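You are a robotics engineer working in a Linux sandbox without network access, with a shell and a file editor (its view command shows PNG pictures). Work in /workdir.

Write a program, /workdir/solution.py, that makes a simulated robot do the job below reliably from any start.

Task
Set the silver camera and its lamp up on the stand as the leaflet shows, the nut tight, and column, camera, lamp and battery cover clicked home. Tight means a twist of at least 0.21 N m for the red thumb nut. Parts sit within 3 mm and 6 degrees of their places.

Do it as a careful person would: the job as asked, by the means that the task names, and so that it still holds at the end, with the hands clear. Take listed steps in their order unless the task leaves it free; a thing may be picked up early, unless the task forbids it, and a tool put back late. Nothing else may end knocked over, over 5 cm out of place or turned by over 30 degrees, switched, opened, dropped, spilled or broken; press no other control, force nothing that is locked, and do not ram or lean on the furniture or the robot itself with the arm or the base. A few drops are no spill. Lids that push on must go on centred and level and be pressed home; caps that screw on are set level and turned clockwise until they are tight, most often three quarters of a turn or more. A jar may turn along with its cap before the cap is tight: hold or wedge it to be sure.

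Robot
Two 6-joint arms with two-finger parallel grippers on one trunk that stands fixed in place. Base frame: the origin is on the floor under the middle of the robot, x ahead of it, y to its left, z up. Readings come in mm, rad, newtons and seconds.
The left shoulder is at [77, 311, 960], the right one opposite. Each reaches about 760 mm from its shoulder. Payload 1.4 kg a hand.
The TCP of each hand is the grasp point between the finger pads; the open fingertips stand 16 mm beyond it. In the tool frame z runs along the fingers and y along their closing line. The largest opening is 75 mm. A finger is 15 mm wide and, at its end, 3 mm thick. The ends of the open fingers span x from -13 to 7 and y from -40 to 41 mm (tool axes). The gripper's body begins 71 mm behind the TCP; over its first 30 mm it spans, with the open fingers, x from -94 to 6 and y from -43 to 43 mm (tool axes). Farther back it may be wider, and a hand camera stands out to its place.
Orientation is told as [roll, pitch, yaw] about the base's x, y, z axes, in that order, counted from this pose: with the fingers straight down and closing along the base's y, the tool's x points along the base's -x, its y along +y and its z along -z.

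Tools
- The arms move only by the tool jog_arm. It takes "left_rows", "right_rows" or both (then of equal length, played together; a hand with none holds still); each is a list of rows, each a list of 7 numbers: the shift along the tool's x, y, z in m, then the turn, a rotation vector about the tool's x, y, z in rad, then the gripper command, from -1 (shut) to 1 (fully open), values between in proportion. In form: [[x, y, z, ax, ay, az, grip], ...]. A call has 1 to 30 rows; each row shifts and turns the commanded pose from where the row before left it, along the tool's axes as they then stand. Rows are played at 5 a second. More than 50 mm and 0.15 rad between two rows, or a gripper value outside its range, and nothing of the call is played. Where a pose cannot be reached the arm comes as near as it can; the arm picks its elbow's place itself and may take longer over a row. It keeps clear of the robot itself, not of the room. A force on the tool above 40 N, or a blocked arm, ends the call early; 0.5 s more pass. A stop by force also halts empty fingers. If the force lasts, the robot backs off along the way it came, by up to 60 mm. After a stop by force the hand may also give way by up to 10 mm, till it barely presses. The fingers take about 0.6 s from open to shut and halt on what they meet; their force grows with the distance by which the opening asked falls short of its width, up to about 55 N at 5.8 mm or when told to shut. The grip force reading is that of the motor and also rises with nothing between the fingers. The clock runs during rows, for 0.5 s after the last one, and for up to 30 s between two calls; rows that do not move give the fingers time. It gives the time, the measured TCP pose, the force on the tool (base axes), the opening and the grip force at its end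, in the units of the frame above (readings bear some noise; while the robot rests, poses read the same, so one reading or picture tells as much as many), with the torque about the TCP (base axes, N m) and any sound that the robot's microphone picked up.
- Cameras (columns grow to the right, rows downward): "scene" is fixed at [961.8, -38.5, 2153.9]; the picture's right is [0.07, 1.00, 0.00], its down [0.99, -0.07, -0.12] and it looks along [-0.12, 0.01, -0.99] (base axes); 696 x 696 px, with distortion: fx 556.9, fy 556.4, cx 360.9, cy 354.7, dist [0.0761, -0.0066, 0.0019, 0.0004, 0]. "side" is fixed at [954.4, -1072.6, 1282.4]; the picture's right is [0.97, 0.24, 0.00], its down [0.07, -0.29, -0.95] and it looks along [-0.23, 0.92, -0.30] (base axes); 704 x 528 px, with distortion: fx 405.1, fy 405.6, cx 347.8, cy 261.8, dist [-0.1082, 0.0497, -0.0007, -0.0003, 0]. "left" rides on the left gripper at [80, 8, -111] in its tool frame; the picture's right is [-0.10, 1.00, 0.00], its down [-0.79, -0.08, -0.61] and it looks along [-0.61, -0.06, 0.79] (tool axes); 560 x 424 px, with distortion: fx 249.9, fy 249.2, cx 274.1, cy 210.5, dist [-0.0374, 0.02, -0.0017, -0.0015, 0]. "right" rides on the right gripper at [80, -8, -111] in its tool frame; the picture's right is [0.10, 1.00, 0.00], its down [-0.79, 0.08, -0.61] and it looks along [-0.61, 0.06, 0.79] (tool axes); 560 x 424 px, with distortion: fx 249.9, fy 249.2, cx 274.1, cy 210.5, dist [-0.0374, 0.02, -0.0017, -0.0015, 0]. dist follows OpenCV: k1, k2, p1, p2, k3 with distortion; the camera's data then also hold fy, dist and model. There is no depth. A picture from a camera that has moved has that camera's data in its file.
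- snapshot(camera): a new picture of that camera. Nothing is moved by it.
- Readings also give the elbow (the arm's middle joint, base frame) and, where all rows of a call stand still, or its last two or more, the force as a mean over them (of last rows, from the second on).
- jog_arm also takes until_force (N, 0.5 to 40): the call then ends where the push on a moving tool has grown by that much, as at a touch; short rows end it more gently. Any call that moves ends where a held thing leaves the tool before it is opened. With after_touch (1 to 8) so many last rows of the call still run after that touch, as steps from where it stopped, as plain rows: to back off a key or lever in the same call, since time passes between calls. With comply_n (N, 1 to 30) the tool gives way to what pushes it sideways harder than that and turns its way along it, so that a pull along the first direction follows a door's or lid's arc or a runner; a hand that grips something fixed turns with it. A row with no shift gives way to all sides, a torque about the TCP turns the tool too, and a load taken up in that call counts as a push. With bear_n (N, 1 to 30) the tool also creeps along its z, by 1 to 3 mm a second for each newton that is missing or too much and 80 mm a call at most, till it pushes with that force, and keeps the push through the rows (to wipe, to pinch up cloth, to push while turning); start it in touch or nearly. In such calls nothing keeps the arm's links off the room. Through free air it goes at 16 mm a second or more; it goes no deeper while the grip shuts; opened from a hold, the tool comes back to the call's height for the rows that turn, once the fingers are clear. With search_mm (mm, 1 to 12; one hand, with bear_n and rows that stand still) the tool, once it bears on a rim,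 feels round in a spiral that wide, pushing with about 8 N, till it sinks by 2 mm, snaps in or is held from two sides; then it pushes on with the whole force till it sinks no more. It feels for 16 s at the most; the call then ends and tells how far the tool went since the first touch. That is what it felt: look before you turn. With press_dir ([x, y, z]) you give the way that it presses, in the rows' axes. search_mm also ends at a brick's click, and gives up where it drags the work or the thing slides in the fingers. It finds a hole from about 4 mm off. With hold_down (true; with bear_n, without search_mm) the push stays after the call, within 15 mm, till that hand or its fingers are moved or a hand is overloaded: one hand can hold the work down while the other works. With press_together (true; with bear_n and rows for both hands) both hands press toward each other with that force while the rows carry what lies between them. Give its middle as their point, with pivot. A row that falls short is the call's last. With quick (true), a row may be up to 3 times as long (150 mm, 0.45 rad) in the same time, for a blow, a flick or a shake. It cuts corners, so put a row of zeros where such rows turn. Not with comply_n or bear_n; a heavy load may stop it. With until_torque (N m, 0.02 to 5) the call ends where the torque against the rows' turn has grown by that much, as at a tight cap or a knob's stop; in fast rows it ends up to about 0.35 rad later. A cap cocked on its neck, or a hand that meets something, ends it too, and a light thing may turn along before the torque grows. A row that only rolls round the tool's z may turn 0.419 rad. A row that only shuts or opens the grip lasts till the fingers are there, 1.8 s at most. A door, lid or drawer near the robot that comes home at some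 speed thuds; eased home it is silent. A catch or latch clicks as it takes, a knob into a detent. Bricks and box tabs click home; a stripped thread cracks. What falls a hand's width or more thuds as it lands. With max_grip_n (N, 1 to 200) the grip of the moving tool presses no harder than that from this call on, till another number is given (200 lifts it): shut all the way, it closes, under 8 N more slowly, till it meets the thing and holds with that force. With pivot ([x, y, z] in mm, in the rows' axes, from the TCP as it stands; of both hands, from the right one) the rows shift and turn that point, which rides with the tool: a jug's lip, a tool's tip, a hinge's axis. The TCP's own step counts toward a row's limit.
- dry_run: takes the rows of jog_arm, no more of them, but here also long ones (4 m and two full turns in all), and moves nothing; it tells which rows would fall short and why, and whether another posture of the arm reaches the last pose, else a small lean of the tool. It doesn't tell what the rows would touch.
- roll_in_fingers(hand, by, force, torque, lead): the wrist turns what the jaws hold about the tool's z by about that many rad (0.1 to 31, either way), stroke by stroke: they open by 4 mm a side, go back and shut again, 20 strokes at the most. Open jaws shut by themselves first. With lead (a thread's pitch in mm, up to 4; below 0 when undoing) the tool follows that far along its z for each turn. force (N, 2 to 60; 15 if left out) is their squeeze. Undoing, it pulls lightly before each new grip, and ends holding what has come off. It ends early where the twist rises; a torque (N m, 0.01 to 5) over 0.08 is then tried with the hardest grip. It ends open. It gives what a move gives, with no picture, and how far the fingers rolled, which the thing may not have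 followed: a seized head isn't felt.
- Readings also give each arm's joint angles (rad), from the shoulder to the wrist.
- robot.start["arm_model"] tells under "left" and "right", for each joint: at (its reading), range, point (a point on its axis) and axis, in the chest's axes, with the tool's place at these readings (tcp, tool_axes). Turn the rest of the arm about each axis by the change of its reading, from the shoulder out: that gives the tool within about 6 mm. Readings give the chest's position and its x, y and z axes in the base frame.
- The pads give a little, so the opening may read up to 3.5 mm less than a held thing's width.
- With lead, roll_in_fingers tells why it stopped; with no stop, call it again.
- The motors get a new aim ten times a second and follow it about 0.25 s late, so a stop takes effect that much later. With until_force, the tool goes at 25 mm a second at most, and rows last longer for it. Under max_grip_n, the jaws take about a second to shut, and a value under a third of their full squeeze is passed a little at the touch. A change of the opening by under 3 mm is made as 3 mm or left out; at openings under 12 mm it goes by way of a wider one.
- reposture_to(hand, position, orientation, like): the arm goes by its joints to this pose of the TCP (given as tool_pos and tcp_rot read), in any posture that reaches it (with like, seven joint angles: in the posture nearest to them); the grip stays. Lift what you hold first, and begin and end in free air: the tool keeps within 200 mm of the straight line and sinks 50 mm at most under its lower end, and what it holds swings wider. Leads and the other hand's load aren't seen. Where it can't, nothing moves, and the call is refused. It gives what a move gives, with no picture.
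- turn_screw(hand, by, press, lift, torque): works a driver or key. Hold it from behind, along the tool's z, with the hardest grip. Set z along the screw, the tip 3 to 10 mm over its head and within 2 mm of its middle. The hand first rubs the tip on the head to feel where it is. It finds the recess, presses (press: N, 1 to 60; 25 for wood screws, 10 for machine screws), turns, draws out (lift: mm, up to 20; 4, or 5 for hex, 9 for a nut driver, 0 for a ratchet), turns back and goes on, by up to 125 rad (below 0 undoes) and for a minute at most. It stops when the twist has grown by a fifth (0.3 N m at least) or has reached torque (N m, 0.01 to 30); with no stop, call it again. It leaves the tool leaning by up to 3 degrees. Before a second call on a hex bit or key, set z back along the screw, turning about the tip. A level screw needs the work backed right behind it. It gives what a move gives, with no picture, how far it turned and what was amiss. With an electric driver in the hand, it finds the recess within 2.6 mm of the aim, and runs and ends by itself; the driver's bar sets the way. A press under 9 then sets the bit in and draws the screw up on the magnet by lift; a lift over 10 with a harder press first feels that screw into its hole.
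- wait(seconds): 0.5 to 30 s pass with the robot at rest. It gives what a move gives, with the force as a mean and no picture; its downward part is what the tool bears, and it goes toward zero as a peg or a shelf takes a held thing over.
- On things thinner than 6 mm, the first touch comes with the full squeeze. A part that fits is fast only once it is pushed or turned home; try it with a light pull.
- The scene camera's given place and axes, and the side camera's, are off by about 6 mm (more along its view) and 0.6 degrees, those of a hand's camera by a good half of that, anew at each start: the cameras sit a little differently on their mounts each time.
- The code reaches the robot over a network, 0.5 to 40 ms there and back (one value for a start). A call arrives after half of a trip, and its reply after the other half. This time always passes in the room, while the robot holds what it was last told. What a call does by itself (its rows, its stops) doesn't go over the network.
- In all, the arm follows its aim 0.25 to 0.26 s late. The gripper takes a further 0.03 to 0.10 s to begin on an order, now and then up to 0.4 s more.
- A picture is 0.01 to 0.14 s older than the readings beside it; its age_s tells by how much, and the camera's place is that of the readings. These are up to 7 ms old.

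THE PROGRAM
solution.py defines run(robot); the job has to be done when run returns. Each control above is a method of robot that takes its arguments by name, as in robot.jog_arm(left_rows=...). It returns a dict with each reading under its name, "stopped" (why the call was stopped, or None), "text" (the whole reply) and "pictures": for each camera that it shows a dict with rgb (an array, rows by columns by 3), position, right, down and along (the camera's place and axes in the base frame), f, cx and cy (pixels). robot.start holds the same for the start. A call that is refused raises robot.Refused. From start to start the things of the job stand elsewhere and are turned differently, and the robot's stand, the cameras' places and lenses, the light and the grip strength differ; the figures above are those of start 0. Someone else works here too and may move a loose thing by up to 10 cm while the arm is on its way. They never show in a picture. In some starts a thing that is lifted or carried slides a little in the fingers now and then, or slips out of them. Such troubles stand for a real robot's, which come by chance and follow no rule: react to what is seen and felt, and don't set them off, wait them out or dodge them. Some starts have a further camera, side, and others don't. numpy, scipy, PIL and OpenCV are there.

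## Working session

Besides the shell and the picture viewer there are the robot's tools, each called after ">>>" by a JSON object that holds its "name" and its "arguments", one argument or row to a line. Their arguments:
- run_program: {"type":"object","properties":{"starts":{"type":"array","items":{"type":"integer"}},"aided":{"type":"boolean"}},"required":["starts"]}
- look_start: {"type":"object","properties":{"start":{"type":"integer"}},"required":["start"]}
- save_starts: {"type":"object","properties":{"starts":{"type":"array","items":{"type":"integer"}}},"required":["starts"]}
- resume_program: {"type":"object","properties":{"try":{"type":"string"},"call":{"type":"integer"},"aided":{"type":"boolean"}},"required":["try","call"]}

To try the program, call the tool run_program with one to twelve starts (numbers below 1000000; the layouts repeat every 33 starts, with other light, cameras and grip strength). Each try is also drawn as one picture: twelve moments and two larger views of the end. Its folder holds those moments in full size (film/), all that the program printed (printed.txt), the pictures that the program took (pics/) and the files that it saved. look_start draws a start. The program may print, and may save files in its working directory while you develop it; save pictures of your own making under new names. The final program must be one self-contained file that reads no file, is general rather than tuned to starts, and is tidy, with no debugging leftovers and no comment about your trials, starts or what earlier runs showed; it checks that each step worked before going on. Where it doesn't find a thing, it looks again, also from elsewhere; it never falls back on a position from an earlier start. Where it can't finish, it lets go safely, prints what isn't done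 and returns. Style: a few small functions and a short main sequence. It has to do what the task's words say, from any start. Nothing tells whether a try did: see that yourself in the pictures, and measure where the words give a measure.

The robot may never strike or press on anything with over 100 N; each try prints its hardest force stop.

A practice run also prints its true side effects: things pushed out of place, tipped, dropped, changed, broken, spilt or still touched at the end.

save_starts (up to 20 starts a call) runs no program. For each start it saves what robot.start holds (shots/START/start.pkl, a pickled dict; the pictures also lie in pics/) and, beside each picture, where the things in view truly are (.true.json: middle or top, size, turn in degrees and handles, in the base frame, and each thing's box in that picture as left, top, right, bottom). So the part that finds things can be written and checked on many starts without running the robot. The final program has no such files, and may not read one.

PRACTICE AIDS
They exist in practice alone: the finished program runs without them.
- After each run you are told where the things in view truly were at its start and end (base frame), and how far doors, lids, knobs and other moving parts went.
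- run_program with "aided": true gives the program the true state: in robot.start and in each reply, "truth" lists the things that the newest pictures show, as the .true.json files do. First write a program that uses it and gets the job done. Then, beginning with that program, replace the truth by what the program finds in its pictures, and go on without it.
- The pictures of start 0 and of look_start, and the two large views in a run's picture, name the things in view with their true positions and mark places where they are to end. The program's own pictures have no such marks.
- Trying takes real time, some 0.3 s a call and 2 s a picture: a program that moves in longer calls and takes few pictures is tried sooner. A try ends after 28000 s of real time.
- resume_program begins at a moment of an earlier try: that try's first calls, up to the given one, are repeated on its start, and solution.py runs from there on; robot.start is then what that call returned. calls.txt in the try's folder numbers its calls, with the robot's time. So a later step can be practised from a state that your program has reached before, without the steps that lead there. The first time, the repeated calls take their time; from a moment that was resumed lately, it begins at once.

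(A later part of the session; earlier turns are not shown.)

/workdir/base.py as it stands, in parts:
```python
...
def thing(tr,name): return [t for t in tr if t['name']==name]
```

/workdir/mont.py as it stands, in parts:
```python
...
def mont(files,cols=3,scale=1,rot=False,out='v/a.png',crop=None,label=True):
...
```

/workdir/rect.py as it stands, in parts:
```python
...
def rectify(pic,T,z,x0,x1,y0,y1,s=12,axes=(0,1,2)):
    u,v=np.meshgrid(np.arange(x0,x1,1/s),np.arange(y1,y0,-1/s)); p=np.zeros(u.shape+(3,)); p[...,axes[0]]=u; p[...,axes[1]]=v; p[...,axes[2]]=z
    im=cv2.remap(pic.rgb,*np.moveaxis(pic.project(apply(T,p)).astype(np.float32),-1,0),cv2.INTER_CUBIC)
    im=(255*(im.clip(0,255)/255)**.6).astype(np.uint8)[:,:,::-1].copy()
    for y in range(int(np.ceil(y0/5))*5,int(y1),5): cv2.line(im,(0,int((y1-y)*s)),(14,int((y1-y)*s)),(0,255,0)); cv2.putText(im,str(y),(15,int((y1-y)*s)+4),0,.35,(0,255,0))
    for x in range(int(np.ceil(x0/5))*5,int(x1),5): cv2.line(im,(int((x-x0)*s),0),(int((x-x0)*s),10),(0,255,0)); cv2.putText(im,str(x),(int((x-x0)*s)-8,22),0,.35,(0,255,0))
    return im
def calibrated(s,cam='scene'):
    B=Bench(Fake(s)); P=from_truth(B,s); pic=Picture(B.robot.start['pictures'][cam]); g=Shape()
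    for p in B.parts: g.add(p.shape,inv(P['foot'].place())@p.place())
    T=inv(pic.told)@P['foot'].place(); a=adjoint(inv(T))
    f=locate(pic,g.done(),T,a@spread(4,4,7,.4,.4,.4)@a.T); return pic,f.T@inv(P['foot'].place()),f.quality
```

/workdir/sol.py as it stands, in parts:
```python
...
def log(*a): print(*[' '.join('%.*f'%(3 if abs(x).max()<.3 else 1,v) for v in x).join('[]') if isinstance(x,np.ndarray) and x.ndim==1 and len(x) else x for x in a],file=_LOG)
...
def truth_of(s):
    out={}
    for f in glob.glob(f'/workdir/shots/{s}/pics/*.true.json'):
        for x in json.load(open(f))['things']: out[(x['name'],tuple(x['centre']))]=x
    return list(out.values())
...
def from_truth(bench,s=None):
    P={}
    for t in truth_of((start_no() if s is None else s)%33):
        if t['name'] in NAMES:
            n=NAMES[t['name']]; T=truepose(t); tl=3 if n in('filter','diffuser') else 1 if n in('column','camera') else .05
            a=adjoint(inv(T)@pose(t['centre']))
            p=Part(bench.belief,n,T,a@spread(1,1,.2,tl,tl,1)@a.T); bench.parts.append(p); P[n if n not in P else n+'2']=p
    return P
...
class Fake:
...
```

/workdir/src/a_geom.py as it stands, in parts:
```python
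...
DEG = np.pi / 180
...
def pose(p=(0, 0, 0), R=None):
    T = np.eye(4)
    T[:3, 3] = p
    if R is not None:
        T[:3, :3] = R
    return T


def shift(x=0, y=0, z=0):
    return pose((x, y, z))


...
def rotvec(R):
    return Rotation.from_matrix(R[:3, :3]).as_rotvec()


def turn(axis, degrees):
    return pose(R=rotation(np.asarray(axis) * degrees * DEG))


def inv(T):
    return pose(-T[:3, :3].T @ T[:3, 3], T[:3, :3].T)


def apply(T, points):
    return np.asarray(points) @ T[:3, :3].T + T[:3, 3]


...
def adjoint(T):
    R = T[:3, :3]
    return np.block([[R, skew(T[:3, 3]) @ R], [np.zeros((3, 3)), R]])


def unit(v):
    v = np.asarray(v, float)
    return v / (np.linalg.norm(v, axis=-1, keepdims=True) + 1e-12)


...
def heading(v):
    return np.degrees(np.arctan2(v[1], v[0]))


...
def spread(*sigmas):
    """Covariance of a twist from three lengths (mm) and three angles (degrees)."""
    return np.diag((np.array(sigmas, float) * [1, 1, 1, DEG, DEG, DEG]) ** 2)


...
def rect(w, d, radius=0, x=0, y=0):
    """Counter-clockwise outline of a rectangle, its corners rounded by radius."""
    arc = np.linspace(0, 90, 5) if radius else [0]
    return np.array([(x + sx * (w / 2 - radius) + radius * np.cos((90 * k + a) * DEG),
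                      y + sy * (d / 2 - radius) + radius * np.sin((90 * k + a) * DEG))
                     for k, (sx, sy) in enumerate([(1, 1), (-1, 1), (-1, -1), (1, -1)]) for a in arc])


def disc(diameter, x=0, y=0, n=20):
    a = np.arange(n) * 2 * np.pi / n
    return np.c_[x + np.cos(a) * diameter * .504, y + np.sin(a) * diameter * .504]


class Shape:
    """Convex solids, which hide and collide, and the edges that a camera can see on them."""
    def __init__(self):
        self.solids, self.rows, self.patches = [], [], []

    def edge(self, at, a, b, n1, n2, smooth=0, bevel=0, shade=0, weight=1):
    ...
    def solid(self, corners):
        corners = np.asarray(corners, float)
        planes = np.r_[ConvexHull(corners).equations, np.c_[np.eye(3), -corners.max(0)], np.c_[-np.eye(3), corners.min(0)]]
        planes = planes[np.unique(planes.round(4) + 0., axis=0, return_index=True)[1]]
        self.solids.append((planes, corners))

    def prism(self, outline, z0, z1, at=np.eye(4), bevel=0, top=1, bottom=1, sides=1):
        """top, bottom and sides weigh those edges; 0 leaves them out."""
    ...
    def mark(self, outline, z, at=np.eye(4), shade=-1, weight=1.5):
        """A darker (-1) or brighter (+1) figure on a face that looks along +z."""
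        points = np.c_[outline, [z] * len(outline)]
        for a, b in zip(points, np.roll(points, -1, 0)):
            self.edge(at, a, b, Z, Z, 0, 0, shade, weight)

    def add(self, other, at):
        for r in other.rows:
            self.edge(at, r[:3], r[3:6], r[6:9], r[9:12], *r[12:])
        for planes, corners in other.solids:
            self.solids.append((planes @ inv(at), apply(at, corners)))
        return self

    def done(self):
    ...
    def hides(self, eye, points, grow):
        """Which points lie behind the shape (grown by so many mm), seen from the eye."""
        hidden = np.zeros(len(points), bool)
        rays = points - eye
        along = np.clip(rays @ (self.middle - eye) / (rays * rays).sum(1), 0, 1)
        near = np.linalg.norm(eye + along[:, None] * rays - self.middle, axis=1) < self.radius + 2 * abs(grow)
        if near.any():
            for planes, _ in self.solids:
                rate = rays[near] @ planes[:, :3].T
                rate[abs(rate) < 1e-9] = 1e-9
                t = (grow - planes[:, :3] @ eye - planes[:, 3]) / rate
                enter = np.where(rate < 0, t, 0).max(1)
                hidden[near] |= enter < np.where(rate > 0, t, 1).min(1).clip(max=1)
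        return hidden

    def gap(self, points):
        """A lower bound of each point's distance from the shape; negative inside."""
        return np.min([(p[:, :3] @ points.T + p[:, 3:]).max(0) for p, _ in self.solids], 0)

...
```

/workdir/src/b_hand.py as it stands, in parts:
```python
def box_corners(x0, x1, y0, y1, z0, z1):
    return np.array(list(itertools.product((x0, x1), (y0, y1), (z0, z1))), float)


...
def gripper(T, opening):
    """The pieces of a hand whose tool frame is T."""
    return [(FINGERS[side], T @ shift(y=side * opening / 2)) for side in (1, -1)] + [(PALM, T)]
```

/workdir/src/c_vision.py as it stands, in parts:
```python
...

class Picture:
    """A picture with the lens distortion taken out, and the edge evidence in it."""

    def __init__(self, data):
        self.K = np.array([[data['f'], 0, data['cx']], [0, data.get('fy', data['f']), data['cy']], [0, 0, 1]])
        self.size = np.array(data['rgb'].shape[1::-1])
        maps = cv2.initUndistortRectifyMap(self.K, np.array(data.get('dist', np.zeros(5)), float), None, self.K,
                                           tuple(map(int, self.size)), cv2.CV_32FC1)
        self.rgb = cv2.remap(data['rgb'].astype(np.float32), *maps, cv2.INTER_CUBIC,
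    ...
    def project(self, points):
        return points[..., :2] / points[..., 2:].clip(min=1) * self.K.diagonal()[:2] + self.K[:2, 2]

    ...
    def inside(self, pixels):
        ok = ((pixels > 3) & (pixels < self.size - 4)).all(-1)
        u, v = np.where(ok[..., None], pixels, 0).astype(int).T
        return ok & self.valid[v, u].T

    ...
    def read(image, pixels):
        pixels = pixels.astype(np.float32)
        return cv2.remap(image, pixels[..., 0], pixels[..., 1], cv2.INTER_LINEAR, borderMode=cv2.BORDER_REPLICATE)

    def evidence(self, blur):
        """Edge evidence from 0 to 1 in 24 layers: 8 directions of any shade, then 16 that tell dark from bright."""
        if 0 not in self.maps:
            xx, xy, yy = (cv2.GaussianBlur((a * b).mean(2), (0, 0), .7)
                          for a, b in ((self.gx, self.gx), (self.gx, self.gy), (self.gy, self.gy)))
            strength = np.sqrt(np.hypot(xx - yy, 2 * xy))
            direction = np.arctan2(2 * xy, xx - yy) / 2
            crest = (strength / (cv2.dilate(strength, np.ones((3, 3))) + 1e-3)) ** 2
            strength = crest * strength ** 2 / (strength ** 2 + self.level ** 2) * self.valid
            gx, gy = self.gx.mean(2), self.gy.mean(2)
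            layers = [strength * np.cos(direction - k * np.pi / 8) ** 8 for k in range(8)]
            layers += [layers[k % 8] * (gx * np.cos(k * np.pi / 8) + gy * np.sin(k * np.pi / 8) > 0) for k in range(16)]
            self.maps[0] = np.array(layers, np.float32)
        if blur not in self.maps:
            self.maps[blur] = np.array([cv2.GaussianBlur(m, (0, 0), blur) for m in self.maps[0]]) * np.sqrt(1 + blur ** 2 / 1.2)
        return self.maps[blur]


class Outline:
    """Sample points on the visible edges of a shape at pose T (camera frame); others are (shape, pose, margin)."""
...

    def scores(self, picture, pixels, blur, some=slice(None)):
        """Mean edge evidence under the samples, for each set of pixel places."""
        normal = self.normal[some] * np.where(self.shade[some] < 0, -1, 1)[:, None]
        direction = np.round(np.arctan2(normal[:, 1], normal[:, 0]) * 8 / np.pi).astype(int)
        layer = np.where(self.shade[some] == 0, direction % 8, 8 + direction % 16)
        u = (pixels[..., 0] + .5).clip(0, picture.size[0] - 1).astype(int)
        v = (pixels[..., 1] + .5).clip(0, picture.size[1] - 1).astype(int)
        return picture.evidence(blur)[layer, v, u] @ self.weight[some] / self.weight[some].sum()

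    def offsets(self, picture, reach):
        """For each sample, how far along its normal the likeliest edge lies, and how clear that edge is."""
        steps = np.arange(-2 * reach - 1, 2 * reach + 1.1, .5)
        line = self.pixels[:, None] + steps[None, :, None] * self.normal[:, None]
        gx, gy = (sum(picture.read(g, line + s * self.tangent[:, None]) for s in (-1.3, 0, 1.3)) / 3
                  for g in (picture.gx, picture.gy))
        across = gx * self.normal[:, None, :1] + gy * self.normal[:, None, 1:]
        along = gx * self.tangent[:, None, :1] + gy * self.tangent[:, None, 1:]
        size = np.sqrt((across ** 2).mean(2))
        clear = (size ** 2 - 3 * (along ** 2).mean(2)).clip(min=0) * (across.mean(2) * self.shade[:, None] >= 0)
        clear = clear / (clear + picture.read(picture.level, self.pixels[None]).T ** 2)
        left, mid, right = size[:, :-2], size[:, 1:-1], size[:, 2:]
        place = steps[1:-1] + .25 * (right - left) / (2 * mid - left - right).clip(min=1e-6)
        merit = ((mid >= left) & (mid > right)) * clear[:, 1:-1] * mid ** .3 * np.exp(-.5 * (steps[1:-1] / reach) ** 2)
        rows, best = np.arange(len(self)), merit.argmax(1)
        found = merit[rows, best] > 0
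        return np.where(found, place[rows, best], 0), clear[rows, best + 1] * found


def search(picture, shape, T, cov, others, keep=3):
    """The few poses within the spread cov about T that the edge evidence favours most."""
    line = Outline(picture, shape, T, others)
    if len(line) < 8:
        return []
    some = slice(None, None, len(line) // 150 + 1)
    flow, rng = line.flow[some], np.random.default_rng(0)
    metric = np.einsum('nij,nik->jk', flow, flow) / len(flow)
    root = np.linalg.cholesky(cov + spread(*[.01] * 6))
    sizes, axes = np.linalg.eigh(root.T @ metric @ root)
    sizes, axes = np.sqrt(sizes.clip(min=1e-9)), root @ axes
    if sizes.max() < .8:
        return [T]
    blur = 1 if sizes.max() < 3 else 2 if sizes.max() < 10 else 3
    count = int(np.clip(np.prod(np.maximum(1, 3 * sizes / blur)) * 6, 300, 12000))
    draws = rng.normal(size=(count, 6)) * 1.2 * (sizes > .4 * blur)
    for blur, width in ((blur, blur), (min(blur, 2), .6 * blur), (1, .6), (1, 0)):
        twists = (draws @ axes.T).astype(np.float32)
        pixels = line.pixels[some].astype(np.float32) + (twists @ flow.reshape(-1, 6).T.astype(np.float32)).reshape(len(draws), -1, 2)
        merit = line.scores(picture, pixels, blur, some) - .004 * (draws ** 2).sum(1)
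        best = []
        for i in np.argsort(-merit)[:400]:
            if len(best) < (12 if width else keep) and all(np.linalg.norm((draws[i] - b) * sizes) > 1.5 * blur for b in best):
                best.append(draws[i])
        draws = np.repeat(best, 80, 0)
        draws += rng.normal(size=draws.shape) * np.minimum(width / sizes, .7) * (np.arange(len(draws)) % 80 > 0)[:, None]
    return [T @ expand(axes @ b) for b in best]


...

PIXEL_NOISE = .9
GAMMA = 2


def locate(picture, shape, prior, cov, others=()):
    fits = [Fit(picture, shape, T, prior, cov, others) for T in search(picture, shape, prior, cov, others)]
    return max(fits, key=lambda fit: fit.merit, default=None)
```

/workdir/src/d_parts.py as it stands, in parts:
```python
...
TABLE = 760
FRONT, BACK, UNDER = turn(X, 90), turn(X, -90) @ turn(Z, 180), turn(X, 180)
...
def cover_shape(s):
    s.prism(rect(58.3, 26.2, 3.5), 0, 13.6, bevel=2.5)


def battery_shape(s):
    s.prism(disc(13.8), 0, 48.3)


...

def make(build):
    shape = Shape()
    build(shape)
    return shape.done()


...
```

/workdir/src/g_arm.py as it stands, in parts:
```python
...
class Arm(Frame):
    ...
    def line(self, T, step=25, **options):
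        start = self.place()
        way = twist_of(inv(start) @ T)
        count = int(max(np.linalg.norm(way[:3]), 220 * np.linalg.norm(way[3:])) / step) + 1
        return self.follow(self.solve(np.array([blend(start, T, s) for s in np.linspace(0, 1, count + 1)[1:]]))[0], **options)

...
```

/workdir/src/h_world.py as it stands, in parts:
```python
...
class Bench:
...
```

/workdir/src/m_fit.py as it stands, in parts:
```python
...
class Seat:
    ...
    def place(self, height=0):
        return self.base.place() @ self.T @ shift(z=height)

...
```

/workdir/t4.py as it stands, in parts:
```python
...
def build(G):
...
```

```bash
cd /workdir && python3 - <<'E'
s=open('src/a_geom.py').read()
s=s.replace("""        self.solids, self.rows, self.patches = [], [], []
""","""        self.solids, self.rows, self.glass = [], [], False
""")
s=s.replace("""        if near.any():
            for planes, _ in self.solids:
                rate""","""        if near.any() and not self.glass:
            for planes, _ in self.solids:
                rate""")
open('src/a_geom.py','w').write(s)

s=open('src/d_parts.py').read()
s=s.replace("""    s.prism(disc(13.8), 0, 48.3)
""","""    s.prism(disc(13.8), 0, 34.7, top=.4)
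    s.prism(disc(13.8), 34.7, 48.3, bottom=0)
""")
old=s[s.index("def make(build)"):]
new='''def rest_shape(s):
    for x in (-80, 80):
        s.prism(rect(12, 52, 0, x), 0, 14)
    s.prism(rect(148, 12), 0, 4, sides=0)


def rings(*sizes):
    return np.concatenate([np.c_[disc(diameter), [z] * 20] for diameter, z in sizes])


def bowl_shape(s):
    s.solid(rings((184, 0), (220, 81)))
    s.mark(disc(216, n=40), 82, shade=0)


def plates_shape(s):
    s.solid(rings((200, 0), (200, 33)))
    s.mark(disc(198, n=40), 34, shade=1)


def dome_shape(s):
    s.solid(rings((300, 0), (300, 90), (260, 140), (160, 170), (40, 204)))
    s.mark(disc(296, n=60), 2, shade=0)
    s.mark(disc(42), 185, shade=0, weight=3)
    s.glass = True


def leaflet_shape(s):
    s.prism(rect(420, 306, 0, 0, 153), -2, 0, shift(y=-96) @ turn(X, 60), bottom=0, sides=0)
    s.prism(rect(420, 193), 0, 2, bottom=0, sides=0)
    s.solid(np.r_[box_corners(-130, 130, -85, 96, 0, 0), box_corners(-130, 130, 10, 15, 170, 170)])


def make(build):
    shape = Shape()
    build(shape)
    return shape.done()


SHAPES = {build.__name__[:-6]: make(build) for build in (
    foot_shape, column_shape, bracket_shape, nut_shape, lamp_shape, camera_shape, cover_shape, battery_shape,
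    filter_shape, diffuser_shape, holder_shape, rest_shape, bowl_shape, plates_shape, dome_shape, leaflet_shape)}

# For each thing: its colour, the turn after which it looks the same, and how it may lie (tilt, height of its support).
UP = [(np.eye(4), 0)]
FACES = [(turn(X, 90), 0), (turn(X, -90), 0)]
SIDES = [(turn(Y, 90), 0), (turn(Y, -90), 0)]
LEANING = [(np.eye(4), 14), (turn(X, 30), 0), (turn(X, -30), 0), (turn(X, 15), 2), (turn(X, -15), 2)]
Kind = collections.namedtuple('Kind', 'tone period rests')
KINDS = dict(leaflet=Kind('grey', 360, UP), plates=Kind('grey', 0, UP), bowl=Kind('teal', 0, UP), dome=Kind('wood', 0, UP),
             foot=Kind('grey', 180, UP), holder=Kind('wood', 360, UP), bracket=Kind('grey', 360, UP + LEANING),
             lamp=Kind('grey', 360, UP + FACES), camera=Kind('grey', 360, UP + FACES), cover=Kind('blue', 180, UP + [(UNDER, 0)]),
             nut=Kind('red', 0, UP), battery=Kind('green', 360, UP + FACES[:1]), rest=Kind('wood', 180, UP),
             column=Kind('any', 360, FACES[:1] + SIDES[:1]), filter=Kind('amber', 360, FACES[:1]), diffuser=Kind('grey', 360, FACES[:1]))
BYSTANDERS = ('leaflet', 'plates', 'bowl', 'dome')
IN_HOLDER = dict(column=shift(-60, 45, 6), filter=shift(-45, -36, 6), diffuser=shift(45, -33.5, 6))
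'''
s=s.replace(old,new)
open('src/d_parts.py','w').write(s)

s=open('src/c_vision.py').read()
s=s.replace('''    def evidence(self, blur):''','''    def tone(self, name):
        """How well each pixel's colour lies in a range of log(red / green) and log(blue / green), from 0 to 1."""
        if name not in self.maps:
            logs = np.log(self.rgb + 4)
            chroma, (low, high) = logs[..., ::2] - logs[..., 1:2], np.transpose(TONES[name])
            self.maps[name] = (.5 - np.maximum(low - chroma, chroma - high).max(2) / .16).clip(0, 1).astype(np.float32) * self.valid
        return self.maps[name]

    def pick(self, image, pixels, *layer):
        """The nearest pixels' values; the picture's border holds none."""
        return image[(*layer, (pixels[..., 1] + .5).clip(0, self.size[1] - 1).astype(int), (pixels[..., 0] + .5).clip(0, self.size[0] - 1).astype(int))]

    def edges_at(self, pixels, normal, shade, blur):
        direction = np.round(np.arctan2(normal[..., 1], normal[..., 0]) * 8 / np.pi).astype(int) + 8 * (shade < 0)
        return self.pick(self.evidence(blur), pixels, np.where(shade == 0, direction % 8, 8 + direction % 16))

    def evidence(self, blur):''')
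old=s[s.index("    def scores(self"):s.index("    def offsets(self")]
s=s.replace(old,'')
s=s.replace("""        merit = line.scores(picture, pixels, blur, some) - .004 * (draws ** 2).sum(1)
""","""        merit = picture.edges_at(pixels, line.normal[some], line.shade[some], blur) @ weight - .004 * (draws ** 2).sum(1)
""")
s=s.replace("""    flow, rng = line.flow[some], np.random.default_rng(0)
""","""    flow, weight, rng = line.flow[some], line.weight[some] / line.weight[some].sum(), np.random.default_rng(0)
""")
s=s.replace("""PIXEL_NOISE = .9
GAMMA = 2


def locate""","def locate")
s=s.replace("""class Picture:""","""GAMMA, PIXEL_NOISE = 2, .9
TONES = dict(grey=[(-.14, .22), (-.28, .15)], blue=[(-2, -.1), (.17, 2)], teal=[(-.6, -.15), (-.05, .24)], red=[(.65, 3), (-.4, .3)],
             green=[(-2, .08), (-2, -.25)], wood=[(.1, .55), (-1.1, -.15)], amber=[(.42, 1), (-3, -.75)], any=[(-9, 9), (-9, 9)])


class Picture:""",1)
open('src/c_vision.py','w').write(s)
E
cat > src/h_find.py <<'E'
# ---------------------------------------------------------------- finding things on the table

class View:
    """A picture, the camera's place when it was taken, and the hands that were then in the way (room frame)."""

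    def __init__(self, picture, place, hands):
        self.picture, self.eye, self.T, self.hands = picture, place[:3, 3], inv(place), hands

    def pixels(self, points):
        return self.picture.project(apply(self.T, points))

    def shows(self, points, others):
        seen = self.picture.inside(self.pixels(points))
        for shape, T, margin in self.hands + others:
            seen[seen] = ~shape.hides(apply(inv(T), self.eye), apply(inv(T), points[seen]), margin)
        return seen

    def locate(self, shape, T, cov, others):
        return locate(self.picture, shape, self.T @ T, cov, [(s, self.T @ place, margin) for s, place, margin in self.hands + others])


def core(shape):
    """Points inside a shape's main solid."""
    corners = shape.solids[0][1]
    ends = corners[np.linspace(0, len(corners) - 1, 16).astype(int)] - corners.mean(0)
    return corners.mean(0) + np.r_[ends * .85, ends[::2] * .45]


def carry(poses, points):
    return points @ poses[:, :3, :3].transpose(0, 2, 1) + poses[:, None, :3, 3]


def colour_match(picture, shape, tone, poses):
    return picture.pick(picture.tone(tone), picture.project(carry(poses, core(shape).astype(poses.dtype)))).mean(1)


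def edge_match(picture, shape, poses, blur, count):
    """The mean edge evidence on the faces turned to the camera, for many poses at once."""
    marks = np.cumsum(np.linalg.norm(shape.b - shape.a, axis=1) * shape.weight)
    along = np.interp((np.arange(count) + .5) / count * marks[-1], np.r_[0, marks], np.arange(len(marks) + 1))
    i = along.astype(int)
    points = shape.a[i] + (along - i)[:, None] * (shape.b - shape.a)[i]
    eyes = -np.einsum('hji,hj->hi', poses[:, :3, :3], poses[:, :3, 3])
    f1, f2 = (eyes @ n[i].T - (n[i] * points).sum(1) for n in (shape.n1, shape.n2))
    pixels = picture.project(carry(poses, points))
    tangent = picture.project(carry(poses, points + unit(shape.b - shape.a)[i])) - pixels
    weight = np.where(shape.smooth[i] > 0, f1 * f2 < 0, np.maximum(f1, f2) > 0) * np.hypot(tangent[..., 0], tangent[..., 1])
    return (picture.edges_at(pixels, tangent[..., ::-1] * [1, -1], shape.shade[i], blur) * weight).sum(1) / (weight.sum(1) + 1e-6)


def lying(name, shape, T, length, degrees):
    """The covariance of a thing that lies on the table; only a bracket may lean on something."""
    tilt = (5, 7, 3) if name == 'bracket' else (.3, .4, .4)
    middle = adjoint(inv(T) @ pose(apply(T, shape.middle), T[:3, :3] if name == 'bracket' else None))
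    return middle @ spread(length, length, *tilt, degrees) @ middle.T


def overlaps(shape, T, others):
    points = apply(T, core(shape))
    return any((other.gap(apply(inv(place), points)) < -2.5).sum() > 3 for other, place, _ in others)


def guesses(view, name, shape, area, others, count=12):
    """Poses on the table, within the area (x0, x1, y0, y1), at which colour and edges suggest the thing."""
    kind, picture, found = KINDS[name], view.picture, []
    distance = np.linalg.norm(view.eye - np.r_[np.clip(view.eye[:2], area[::2], area[1::2]), TABLE])
    pixel = distance / picture.K[0, 0]
    blur = np.clip(round(shape.radius / pixel / 14), 1, 6)
    step = 1.4 * blur * pixel
    places = np.array(list(itertools.product(np.arange(area[0], area[1], step), np.arange(area[2], area[3], step), [0])))
    for tilt, height in kind.rests:
        rest = tilt @ pose(-core(shape).mean(0))
        rest[2, 3] += TABLE + height - apply(rest, shape.corners)[:, 2].min()
        middles = places + apply(rest, core(shape).mean(0))
        likely = picture.pick(cv2.blur(picture.tone(kind.tone), (3 * blur, 3 * blur)), view.pixels(middles)) > .2
        likely[likely] = view.shows(middles[likely], others)
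        round_one = not kind.period or name == 'battery' and tilt[2, 2] > .9
        for yaw in [0] if round_one else np.arange(0, kind.period, min(step / shape.radius / DEG, 12)):
            poses = np.tile(turn(Z, yaw) @ rest, (likely.sum(), 1, 1))
            poses[:, :3, 3] += places[likely]
            found.append(poses.astype(np.float32))
    poses = np.concatenate(found)
    seen = view.T.astype(np.float32) @ poses
    colour = colour_match(picture, shape, kind.tone, seen)
    order = np.flatnonzero(colour > max(.2, .6 * colour.max(initial=0)))
    for samples, keep in ((48, 6000), (240, 1500)):
        edges = [edge_match(picture, shape, seen[some], blur, samples) for some in np.array_split(order, len(order) // 4000 + 1)]
        order = order[np.argsort(-np.concatenate(edges) * colour[order])[:keep]]
    best, corners = [], carry(poses[order], core(shape)[:16:3])
    while len(order) and len(best) < count:
        if not overlaps(shape, poses[order[0]], others):
            best.append(pose(poses[order[0], :3, 3], Rotation.from_matrix(poses[order[0], :3, :3]).as_matrix()))
        apart = np.linalg.norm(corners - corners[0], axis=2).max(1) > 2.5 * step
        order, corners = order[apart], corners[apart]
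    return [(T, lying(name, shape, T, .6 * step, .6 * step / shape.radius / DEG)) for T in best]


def find(view, name, shape, area, others):
    """Scores and poses for the thing in one view, the best first."""
    found = []
    for T, cov in guesses(view, name, shape, area, others):
        fit = view.locate(shape, T, cov, others)
        if fit and fit.amount:
            whole = Outline(view.picture, shape, fit.T).weight.sum()
            colour = colour_match(view.picture, shape, KINDS[name].tone, fit.T[None])[0]
            found.append((fit.merit * min(fit.amount / whole + .3, 1) * min(colour + .25, 1), inv(view.T) @ fit.T))
    return sorted(found, key=lambda item: -item[0])
E
mv src/h_world.py src/hh_world.py; ls src
cat > t.py <<'E'
from rect import *
def err(name,T,P):
    best=(1e9,)
    for p in P.values():
        if p.name==name:
            S=[turn(Z,a) for a in np.arange(0,360,{'foot':180,'cover':180,'nut':5,'battery':5}.get(name,360))]
            for s in S:
                e=inv(p.place()@s)@T; d=np.linalg.norm((apply(T,p.shape.middle)-apply(p.place(),p.shape.middle))); a=np.linalg.norm(rotvec(e))/DEG
                best=min(best,(d+a,d,a))
    return best[1:]
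KIT=Shape().add(SHAPES['holder'],np.eye(4))
for n,T in IN_HOLDER.items(): KIT.add(SHAPES[n],T)
KIT.done()
for s in map(int,sys.argv[1:]):
    st=Fake(s).start; B=Bench(Fake(s)); P=from_truth(B,s); pic,V,q=calibrated(s); off=inv(V)@inv(pic.told)
    view=View(pic,pic.told,[(sh,T,8) for a in B.arms for sh,T in gripper(a.place(),75)]); others=[]; line='%2d'%s; t0=time.time(); ts=[]
    for n in 'leaflet plates bowl dome foot holder bracket lamp camera cover nut battery battery rest'.split():
        sh=KIT if n=='holder' else SHAPES[n]; t=time.time()
        f=find(view,n,sh,np.array([250,950,-800,800] if n in BYSTANDERS else [250,750,-520,560]),others); ts.append(time.time()-t)
        if not f: line+=' %s none'%n[:3]; continue
        q,T=f[0]; line+=' %s%02d'%(n[:3],q*100)
        if q>.15: others.append((sh,T,1))
        if n in BYSTANDERS or n=='rest':
            d=T[:2,3]-P['foot'].T[:2,3]-dict(leaflet=(88,478),plates=(245,185),bowl=(25,-485),dome=(259,-130),rest=(-140,0))[n]
            if np.linalg.norm(d)>(90 if n=='rest' else 50): line+='(%d)'%np.linalg.norm(d)
        else:
            d,a=err(n,off@T,P)
            if d>8 or a>12: line+='(%d,%d)'%(d,a)
    print(line,'%.0fs'%(time.time()-t0),flush=True)
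print(np.round(ts,1))
E
export OPENBLAS_NUM_THREADS=1; python3 t.py 0 1 2 3
```

```text
a_geom.py
b_hand.py
c_vision.py
d_parts.py
e_chain.py
f_belief.py
g_arm.py
h_find.py
hh_world.py
i_space.py
j_grasp.py
k_moves.py
l_route.py
m_fit.pyTraceback (most recent call last):
  File "/workdir/t.py", line 1, in <module>
    from rect import *
  File "/workdir/rect.py", line 1, in <module>
    from sol import *
  File "/workdir/sol.py", line 98, in <module>
    _look=Bench.look
          ^^^^^
NameError: name 'Bench' is not defined. Did you mean: 'fetch'?
```

```bash
cd /workdir/src && mv m_fit.py o_fit.py; mv l_route.py n_route.py; mv k_moves.py l_moves.py; mv j_grasp.py k_grasp.py; mv i_space.py j_space.py; mv hh_world.py i_world.py; cd ..; export OPENBLAS_NUM_THREADS=1; cp t.py det.py; python3 det.py 0 1 2 3
```

```text
 0 lea71 pla70 bow88 dom43 foo63 hol64 bra64(12,4) lam40(114,115) cam52 cov67(4,179) nut60 bat46 bat25 res41(340) 12s
 1 lea69 pla54 bow63 dom31 foo58(10,0) hol57(9,0) bra53(9,179) lam33(277,115) cam64(11,0) cov89(10,179) nut40(11,2) bat24(10,0) bat14(11,0) res29(200) 12s
 2 lea82 pla83 bow88 dom44 foo68 hol68 bra65(0,27) lam41(90,91) cam28(439,101) cov15(23,179) nut69 bat23 bat none res58 16s
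 3 lea76 pla76 bow69 dom42 foo63 hol62 bra63 lam68 cam40 cov73(3,179) nut37 bat08 bat08 res32(441) 13s
[1.1 0.6 0.5 0.8 0.7 1.7 1.7 2.1 2.  0.6 0.1 0.1 0.1 1.5]
```

```bash
cd /workdir && python3 - <<'E'
s=open('src/d_parts.py').read()
s=s.replace("""    s.prism(rect(58.3, 26.2, 3.5), 0, 13.6, bevel=2.5)
""","""    s.prism(rect(58.3, 26.2, 3.5), 0, 13.6, bevel=2.5)
    s.mark(rect(51, 19), 0, UNDER)
""")
s=s.replace("lamp=Kind('grey'","lamp=Kind('dark'").replace("foot=Kind('grey'","foot=Kind('dark'")
open('src/d_parts.py','w').write(s)
s=open('src/c_vision.py').read()
old=s[s.index("TONES = "):s.index("class Picture")]
s=s.replace(old,"""ANY = (-9, 9)
# Ranges of log(red / green), of log(blue / green) and of a third of log(brightness / the table's brightness).
TONES = dict(grey=[(-.14, .22), (-.28, .15), ANY], dark=[(-.14, .32), (-.42, .15), (-9, -.17)], any=[ANY] * 3,
             blue=[(-2, -.1), (.17, 2), ANY], teal=[(-.6, -.15), (-.05, .24), ANY], red=[(.65, 3), (-.4, .3), ANY],
             green=[(-2, .08), (-2, -.25), ANY], wood=[(.1, .55), (-1.1, -.15), ANY], amber=[(.42, 1), (-3, -.75), ANY])


""")
old=s[s.index("    def tone(self"):s.index("    def pick(self")]
s=s.replace(old,'''    def tone(self, name):
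        """How well each pixel has a colour, from 0 to 1."""
        if name not in self.maps:
            logs, (low, high) = np.log(self.rgb + 4), np.transpose(TONES[name])
            light = logs.max(2) - np.percentile(logs.max(2), 80)
            colour = np.dstack([logs[..., ::2] - logs[..., 1:2], light / 3])
            self.maps[name] = (.5 - np.maximum(low - colour, colour - high).max(2) / .16).clip(0, 1).astype(np.float32) * self.valid
        return self.maps[name]

''')
open('src/c_vision.py','w').write(s)
s=open('src/h_find.py').read()
s+='''

def find_all(view, wanted, area, others):
    """Find several things, given as shapes by part; where two claim one place, the better match gets it."""
    found, offers, others = {}, {}, list(others)
    while len(found) < len(wanted):
        for part in wanted.keys() - found.keys() - offers.keys():
            offers[part] = (find(view, part.name, wanted[part], area, others) + [(0, None)])[0]
        part = max(offers, key=lambda part: offers[part][0])
        if offers[part][0] < .13:
            break
        found[part] = offers.pop(part)
        others.append((wanted[part], found[part][1], 1))
        offers = {p: (score, T) for p, (score, T) in offers.items()
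                  if T is None or not overlaps(wanted[p], T, others[-1:]) and view.shows(apply(T, core(wanted[p])), others[-1:]).mean() > .8}
    return found
'''
open('src/h_find.py','w').write(s)
s=open('det.py').read()
old=s[s.index("    for n in 'leaflet"):]
new='''    class Q:
        def __init__(s,n): s.name=n
    res={}
    for names,area in (('leaflet plates bowl dome',[250,950,-800,800]),('foot holder bracket',[250,750,-520,560]),('lamp camera cover nut battery battery',[250,750,-520,560])):
        W={Q(n):KIT if n=='holder' else SHAPES[n] for n in names.split()}
        r=find_all(view,W,np.array(area),others); others+=[(W[k],T,1) for k,(q,T) in r.items()]; res.update({k:r.get(k) for k in W})
    T=[v[1] for k,v in res.items() if k.name=='foot'][0]; off=pose(P['foot'].T[:3,3]-T[:3,3])
    for k,v in res.items():
        n=k.name
        if not v: line+=' %s--'%n[:3]; continue
        q,T=v; line+=' %s%02d'%(n[:3],q*100)
        if n in BYSTANDERS:
            d=T[:2,3]-P['foot'].T[:2,3]-dict(leaflet=(88,478),plates=(245,185),bowl=(25,-485),dome=(259,-130),rest=(-140,0))[n]
            if np.linalg.norm(d)>60: line+='(%d)'%np.linalg.norm(d)
        else:
            d,a=err(n,off@T,P)
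            if d>9 or a>12: line+='(%d,%d)'%(d,a)
    print(line,'%.0fs'%(time.time()-t0),flush=True)
'''
s=s.replace(old,new).replace("pic,V,q=calibrated(s); off=inv(V)@inv(pic.told)","pic=Picture(st['pictures']['scene'])")
open('det.py','w').write(s)
E
export OPENBLAS_NUM_THREADS=1; (python3 det.py $(seq 0 16) > /tmp/d1 2>&1 &  python3 det.py $(seq 17 32) > /tmp/d2 2>&1; wait); cat /tmp/d1 /tmp/d2
```

```text
 0 lea71 pla70 bow88 dom43 foo63 hol64 bra64 lam32(438,90) cam72 cov67 nut60 bat46 bat25 14s
 1 lea69 pla54 bow63 dom31 foo58 hol57 bra53(1,178) lam56 cam64 cov85 nut40 bat14(11,0) bat24 12s
 2 lea82 pla83 bow88 dom44 foo67 hol68 bra65(3,27) lam32(305,90) cam71 cov-- nut69 bat-- bat23 23s
 3 lea76 pla76 bow69 dom42 foo63 hol62 bra63 lam68 cam40 cov71 nut37 bat-- bat-- 23s
 4 lea73 pla66 bow61 dom49 foo62 hol66 bra65(12,1) lam52(4,179) cam78 cov73 nut38 bat-- bat31 20s
 5 lea79 pla69 bow91 dom32 foo68 hol54 bra63(16,1) lam57 cam74 cov77 nut50 bat33 bat37 18s
 6 lea77 pla89 bow92 dom26 foo75 hol63 bra56(12,18) lam32(298,112) cam59 cov80 nut55 bat39 bat31 20s
 7 lea71 pla69 bow67 dom40 foo62 hol63 bra58(2,178) lam58 cam70 cov76 nut71 bat40 bat42 19s
 8 lea82 pla60 bow62 dom33 foo67 hol59 bra59(14,4) lam33(176,175) cam42 cov78 nut66 bat41 bat28 23s
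 9 lea73 pla80 bow92 dom42 foo64 hol60 bra58(16,1) lam37(399,116) cam65 cov74 nut65 bat23 bat29 36s
10 lea76 pla77 bow90 dom34 foo71 hol56 bra56(18,2) lam57 cam77 cov90 nut58 bat44 bat42 16s
11 lea81 pla85 bow86 dom41 foo65 hol57 bra61 lam57 cam38(137,161) cov58 nut49 bat-- bat-- 13s
12 lea80 pla72 bow87 dom44 foo65 hol58 bra63(14,2) lam50 cam72 cov79 nut53 bat27(9,1) bat37 21s
13 lea82 pla76 bow62 dom39 foo61 hol57 bra59 lam30(265,124) cam38(174,158) cov87 nut27 bat26 bat20 17s
14 lea77 pla73 bow86 dom44 foo64 hol63 bra65(15,2) lam30(334,179) cam71 cov87 nut79 bat-- bat-- 19s
15 lea69 pla49 bow56 dom43 foo53 hol59 bra59(331,40) lam48(4,91) cam37(138,127) cov34(3,12) nut68 bat17(10,1) bat32 17s
16 lea80 pla72 bow76 dom28 foo64 hol61 bra54 lam52 cam43(318,4) cov83 nut44 bat39 bat33 20s
17 lea78 pla66 bow70 dom38 foo68 hol56 bra60(15,0) lam52 cam67 cov79 nut48 bat47 bat43 19s
18 lea83 pla84 bow73 dom31 foo66 hol62 bra58(11,3) lam56(1,89) cam62 cov91 nut66 bat26(28,90) bat56 22s
19 lea84 pla75 bow86 dom44 foo71 hol65 bra72(14,1) lam61 cam81 cov65 nut47 bat-- bat-- 16s
20 lea76 pla61 bow82 dom32 foo68 hol60 bra61(17,1) lam63 cam72 cov70 nut74 bat36(12,1) bat48 20s
21 lea69 pla84 bow91 dom40 foo63 hol61 bra67(16,2) lam56 cam61 cov59 nut-- bat-- bat-- 16s
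22 lea77 pla82 bow87 dom32 foo73 hol59 bra55(10,179) lam52 cam35(171,145) cov73 nut70 bat20(13,1) bat23 16s
23 lea80 pla91 bow94 dom58 foo67 hol61 bra64 lam27(312,177) cam43(444,85) cov65 nut47 bat-- bat-- 22s
24 lea69 pla54 bow52 dom42 foo58 hol52 bra60(15,2) lam56 cam78 cov77 nut41 bat36 bat13 20s
25 lea76 pla61 bow73 dom35 foo68 hol61 bra70 lam56 cam76 cov82 nut54 bat23 bat32 16s
26 lea79 pla75 bow68 dom48 foo62 hol62 bra59(16,1) lam52(2,179) cam62 cov53 nut47 bat25 bat-- 26s
27 lea75 pla87 bow85 dom46 foo71 hol59 bra74 lam68 cam77 cov83 nut71 bat-- bat-- 15s
28 lea81 pla90 bow67 dom35 foo74 hol63 bra65 lam57 cam71 cov81 nut73 bat24(11,0) bat46 17s
29 lea84 pla72 bow92 dom38 foo68 hol59 bra65 lam43 cam42 cov65 nut72 bat45 bat30 19s
30 lea67 pla54 bow75 dom38 foo59 hol54 bra60 lam53 cam44(153,141) cov75 nut52 bat18(11,0) bat42 23s
31 lea68 pla53 bow58 dom34 foo65 hol56 bra64(16,1) lam65 cam43 cov67 nut67 bat62 bat38(9,0) 20s
32 lea77 pla75 bow93 dom34(976) foo68 hol64 bra63(15,2) lam46 cam70 cov74 nut62 bat16(11,0) bat24 19s
```

```bash
cd /workdir && export OPENBLAS_NUM_THREADS=1 && cat > t.py <<'E'
from rect import *
for s in (3,11,14,19,21,23,27,2,4,26):
    B=Bench(Fake(s)); P=from_truth(B,s); print(s,[(inv(P['holder'].place())@P[n].place())[:3,3].round().tolist() for n in('battery','battery2') if n in P],end='; ')
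print()
out=[]
for s,n in [(0,'lamp'),(2,'lamp'),(6,'lamp'),(8,'lamp'),(9,'lamp'),(14,'lamp'),(23,'lamp'),(11,'camera'),(15,'camera'),(16,'camera'),(22,'camera'),(30,'camera'),(23,'camera'),(21,'nut'),(15,'bracket'),(13,'camera')]:
    B=Bench(Fake(s)); P=from_truth(B,s); pic,V,q=calibrated(s); p=P[n]; view=View(pic,inv(V),[]); T=p.place()
    f=view.locate(p.shape,T,lying(n,p.shape,T,3,2),[]); c=colour_match(pic,p.shape,KINDS[n].tone,f.T[None])[0]
    print(s,n,'q %.2f col %.2f'%(f.quality,c),T[:3,3].round())
    x,y=view.pixels(apply(T,p.shape.middle)); M=np.array([[3,0,90-3*x],[0,3,90-3*y]]); im=cv2.warpAffine(pic.rgb[:,:,::-1].astype(np.uint8),M,(180,180),flags=cv2.INTER_CUBIC)
    for q in f.line.pixels: cv2.circle(im,tuple((q*3+M[:,2]).round().astype(int).tolist()),0,(0,255,0),-1)
    out.append(im)
mont(out,8,1)
E
python3 t.py
```

```text
3 [[-227.0, -81.0, 1.0], [-53.0, 139.0, 1.0]]; 11 [[-63.0, 141.0, 1.0], [-138.0, -65.0, 1.0]]; 14 [[29.0, 119.0, 1.0], [143.0, -69.0, 1.0]]; 19 [[81.0, 105.0, 1.0], [-97.0, -93.0, 1.0]]; 21 [[-37.0, -112.0, 1.0], [-99.0, 101.0, 1.0]]; 23 [[-150.0, 38.0, 1.0], [42.0, 138.0, 1.0]]; 27 [[118.0, 74.0, 1.0], [64.0, 151.0, 1.0]]; 2 [[-49.0, -103.0, 1.0], [-22.0, 123.0, 1.0]]; 4 [[125.0, -38.0, 1.0], [-139.0, -25.0, 1.0]]; 26 [[62.0, -80.0, 1.0], [50.0, 156.0, 1.0]]; 
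0 lamp q 0.67 col 0.75 [501. 290. 760.]
2 lamp q 0.67 col 0.79 [503. 125. 760.]
6 lamp q 0.57 col 0.71 [356. 282. 760.]
8 lamp q 0.69 col 0.79 [477. 280. 760.]
9 lamp q 0.57 col 0.74 [455. 231. 760.]
14 lamp q 0.66 col 0.55 [451. 290. 760.]
23 lamp q 0.63 col 0.66 [468. 239. 760.]
11 camera q 0.47 col 0.58 [572. 100. 760.]
15 camera q 0.55 col 0.65 [477. 104. 760.]
16 camera q 0.61 col 0.55 [469. 194. 760.]
22 camera q 0.63 col 0.52 [459. 188. 760.]
30 camera q 0.53 col 0.77 [574. 188. 760.]
23 camera q 0.55 col 0.64 [581. 207. 760.]
21 nut q 0.30 col 0.11 [339. 190. 759.]
15 bracket q 0.39 col 0.80 [251.  52. 769.]
13 camera q 0.58 col 0.58 [467. 288. 760.]
```

View /workdir/v/a.png

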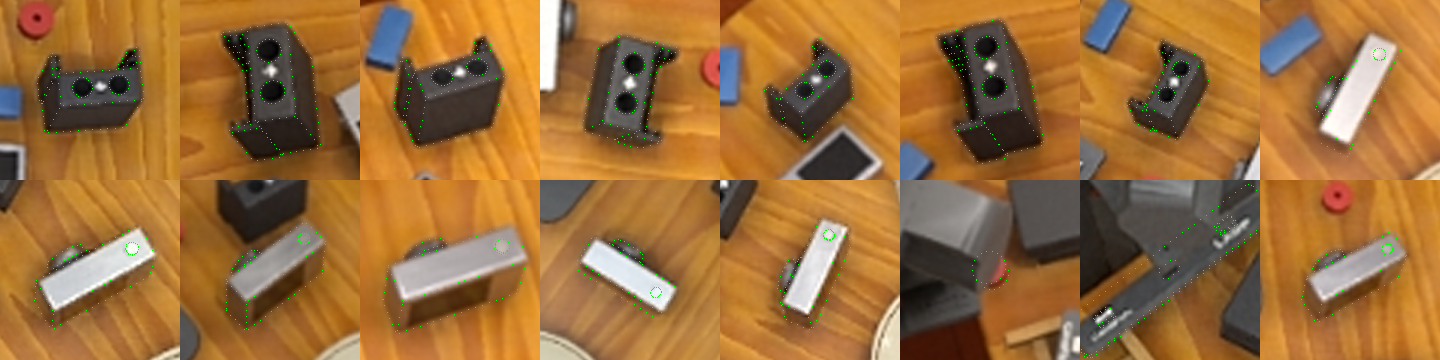

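```bash
cd /workdir && python3 - <<'E'
s=open('src/h_find.py').read()
s=s.replace("""    colour = colour_match(picture, shape, kind.tone, seen)
    order = np.flatnonzero(colour > max(.2, .6 * colour.max(initial=0)))
""","""    colour = colour_match(picture, shape, kind.tone, seen)
    order = np.flatnonzero(colour > .5)
""")
s=s.replace("""    return picture.pick(picture.tone(tone), picture.project(carry(poses, core(shape).astype(poses.dtype)))).mean(1)
""","""    share = picture.pick(picture.tone(tone), picture.project(carry(poses, core(shape).astype(poses.dtype)))).mean(1)
    return np.minimum(share + .35, 1)
""")
s=s.replace("min(colour + .25, 1)","colour")
old=s[s.index("    best, corners = [], carry"):s.index("    return [(T, lying(")]
s=s.replace(old,"""    best, corners = [], carry(poses[order], core(shape)[:16:3])
    while len(order) and len(best) < count:
        T = pose(poses[order[0], :3, 3], Rotation.from_matrix(poses[order[0], :3, :3]).as_matrix())
        crowd = sum(np.linalg.norm(apply(T, shape.middle) - apply(other, shape.middle)) < shape.radius / 2 for other in best)
        if crowd < 7 and not overlaps(shape, T, others):
            best.append(T)
        apart = np.linalg.norm(corners - corners[0], axis=2).max(1) > 2.5 * step
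        order, corners = order[apart], corners[apart]
""")
s=s.replace("count=12","count=18").replace("((48, 6000), (240, 1500))","((72, 8000), (240, 2000))")
open('src/h_find.py','w').write(s)
E
export OPENBLAS_NUM_THREADS=1; (python3 det.py 0 2 6 8 9 13 14 3 > /tmp/d1 2>&1 &  python3 det.py 11 16 22 23 30 32 19 27 > /tmp/d2 2>&1; wait); cat /tmp/d1 /tmp/d2
```

```text
 0 lea71 pla70 bow88 dom43 foo63 hol64 bra69(14,1) lam67 cam72 cov67 nut60 bat52 bat34 36s
 2 lea82 pla83 bow88 dom44 foo67 hol69 bra65(3,27) lam36(305,174) cam69 cov15(12,27) nut70 bat-- bat29 36s
 6 lea77 pla89 bow92 dom27 foo74 hol63 bra54 lam55 cam61 cov82 nut62 bat35 bat51 41s
 8 lea82 pla60 bow62 dom33 foo67 hol59 bra59 lam69 cam46 cov78 nut66 bat48 bat34 28s
 9 lea73 pla80 bow92 dom42 foo64 hol60 bra58 lam55 cam65 cov82 nut65 bat27 bat35 39s
13 lea82 pla76 bow61 dom39 foo61 hol57 bra59 lam32(297,90) cam52 cov88 nut57 bat24 bat30 28s
14 lea77 pla73 bow92 dom44 foo64 hol63 bra65 lam31(339,118) cam71 cov86 nut79 bat-- bat-- 39s
 3 lea78 pla76 bow69 dom45 foo63 hol65 bra63 lam68 cam43 cov74 nut37 bat-- bat-- 35s
11 lea81 pla85 bow86 dom41 foo65 hol57 bra61 lam58 cam44 cov64 nut53 bat-- bat-- 29s
16 lea80 pla72 bow76 dom30(940) foo64 hol61 bra55(14,1) lam55 cam51 cov88 nut49 bat45 bat39 28s
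22 lea77 pla82 bow87 dom32 foo73 hol59 bra56 lam52 cam52 cov51 nut70 bat38 bat23(13,1) 33s
23 lea79 pla91 bow94 dom58 foo67 hol61 bra61(7,13) lam59 cam50 cov72 nut47 bat17 bat-- 39s
30 lea68 pla54 bow76 dom38 foo59 hol56 bra60 lam55 cam50 cov75 nut52 bat48 bat22(11,0) 45s
32 lea77 pla75 bow93 dom36 foo68 hol64 bra63(15,2) lam46 cam70 cov74 nut62 bat33 bat18(11,0) 35s
19 lea84 pla75 bow86 dom44 foo71 hol66 bra73(9,9) lam60 cam81 cov73 nut47 bat-- bat-- 37s
27 lea75 pla87 bow85 dom46 foo72 hol59 bra74 lam70 cam75 cov83 nut71 bat-- bat-- 33s
```

```bash
cd /workdir && python3 - <<'E'
s=open('src/h_find.py').read()
s=s.replace("""    for tilt, height in kind.rests:
""","""    span = int(3.5 * shape.radius / pixel)
    likeness = np.minimum(cv2.blur(picture.tone(kind.tone), (3 * blur, 3 * blur)), cv2.blur(picture.tone('wood'), (span, span)))
    for tilt, height in kind.rests:
""")
s=s.replace("picture.pick(cv2.blur(picture.tone(kind.tone), (3 * blur, 3 * blur)), view.pixels(middles)) > .2","picture.pick(likeness, view.pixels(middles)) > .2")
open('src/h_find.py','w').write(s)
E
cat > t.py <<'E'
from rect import *
for s in (16,32,6,1,18):
    pic=Picture(Fake(s).start['pictures']['scene']); view=View(pic,pic.told,[]); f=[x for x in truth_of(s) if 'foot' in x['name']][0]['centre']
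    r=find(view,'dome',SHAPES['dome'],np.array([250,950,-800,800]),[]); o=[]
    for q,T in r:
        if all(np.linalg.norm(T[:2,3]-p)>40 for _,p in o): o.append((q,T[:2,3]))
    print(s,np.add(f[:2],[259,-130]),[(round(q,2),p.round().tolist()) for q,p in o[:4]])
E
export OPENBLAS_NUM_THREADS=1; python3 t.py & python3 -m cProfile -s tottime det.py 2 14 | head -16 | cut -c1-150; wait
```

```text
16 [ 696. -110.] [(np.float64(0.31), [822.0, 822.0]), (np.float64(0.29), [852.0, 726.0]), (np.float64(0.28), [668.0, -131.0]), (np.float64(0.26), [783.0, 745.0])]
32 [ 765. -188.] [(np.float64(0.36), [778.0, -172.0]), (np.float64(0.28), [901.0, 799.0]), (np.float64(0.27), [819.0, 695.0]), (np.float64(0.26), [929.0, 688.0])]
6 [662. -87.] [(np.float64(0.27), [629.0, -63.0]), (np.float64(0.25), [689.0, -74.0]), (np.float64(0.17), [416.0, -38.0]), (np.float64(0.15), [952.0, -44.0])]
1 [786. -82.] [(np.float64(0.31), [788.0, -80.0]), (np.float64(0.2), [745.0, -86.0]), (np.float64(0.17), [709.0, 244.0]), (np.float64(0.17), [815.0, 664.0])]
18 [799. -99.] [(np.float64(0.31), [776.0, -99.0]), (np.float64(0.22), [728.0, -108.0]), (np.float64(0.21), [461.0, -217.0]), (np.float64(0.18), [708.0, 204.0])]
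 2 lea82 pla83 bow88 dom44 foo67 hol69 bra65(3,27) lam36(305,174) cam69 cov15(12,27) nut70 bat29 bat-- 36s
14 lea77 pla73 bow92 dom44 foo64 hol63 bra65 lam31(339,118) cam71 cov86 nut79 bat-- bat-- 44s
         15312768 function calls (15271316 primitive calls) in 83.459 seconds

   Ordered by: internal time

   ncalls  tottime  percall  cumtime  percall filename:lineno(function)
    36370   13.174    0.000   14.432    0.000 c_vision.py:29(project)
     2808    8.211    0.003   10.220    0.004 c_vision.py:54(pick)
     1847    7.066    0.004    7.072    0.004 h_find.py:29(carry)
      690    6.748    0.010   36.872    0.053 h_find.py:38(edge_match)
   372805    5.126    0.000    5.126    0.000 {method 'reduce' of 'numpy.ufunc' objects}
     2314    3.806    0.002   17.079    0.007 c_vision.py:58(edges_at)
   150835    2.756    0.000    2.818    0.000 _methods.py:98(_clip)
    58530    2.642    0.000    5.569    0.000 a_geom.py:155(hides)
   856022    2.620    0.000    5.018    0.000 _linalg.py:2623(norm)
```

```bash
cd /workdir && export OPENBLAS_NUM_THREADS=1 && cat > t.py <<'E'
from rect import *
out=[]
for s in (6,3,22,31):
    pic,V,q=calibrated(s); x=[x for x in truth_of(s) if 'dome' in x['name']][0]; print(s,x['centre'],x['size'],inv(V)[:3,3])
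    T=V@shift(*x['centre'][:2],760); c=pic.project(apply(T,[0,0,50])); M=np.array([[2,0,185-2*c[0]],[0,2,185-2*c[1]]]); im=cv2.warpAffine(pic.rgb[:,:,::-1].astype(np.uint8),M,(370,370),flags=cv2.INTER_CUBIC)
    for z,d,col in ((0,300,(0,255,0)),(90,300,(255,0,0)),(185,42,(0,0,255))):
        for p in pic.project(apply(T,np.c_[disc(d,n=12),[z]*12])): cv2.circle(im,tuple((p*2+M[:,2]).round().astype(int).tolist()),1,col,-1)
    out.append(im)
for s in (6,3,22,31):
    if 'side' not in Fake(s).start['pictures']: continue
    pic,V,q=calibrated(s,'side'); x=[x for x in truth_of(s) if 'dome' in x['name']][0]; c=np.r_[x['centre'][:2],760]; e=inv(V)[:3,3]-c
    out.append(cv2.resize(rectify(pic,V@pose(c)@turn(Z,heading(e)+90),0,-185,185,-100,270,1,(0,2,1))[24:,35:],(370,370),interpolation=cv2.INTER_CUBIC)); print(s,q,e)
mont(out,4,1)
E
python3 t.py
```

```text
6 [670.0, -80.0, 862.0] [300.0, 292.0, 204.0] [1142.726 -141.463 1977.467]
3 [720.0, -230.0, 862.0] [300.0, 292.0, 204.0] [ 668.994 -147.802 2061.716]
22 [670.0, -130.0, 862.0] [300.0, 292.0, 204.0] [1007.389  -69.845 2050.986]
31 [770.0, -130.0, 862.0] [300.0, 292.0, 204.0] [ 901.71   399.764 2111.926]
6 0.6341721372325642 [ 108.275 -795.232  795.89 ]
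3 0.5107085604383083 [  -77.146 -1588.7     690.27 ]
22 0.5228584899924513 [ -130.122 -1600.545   770.774]
31 0.5558013465936432 [  44.965 -977.489 1317.408]
```

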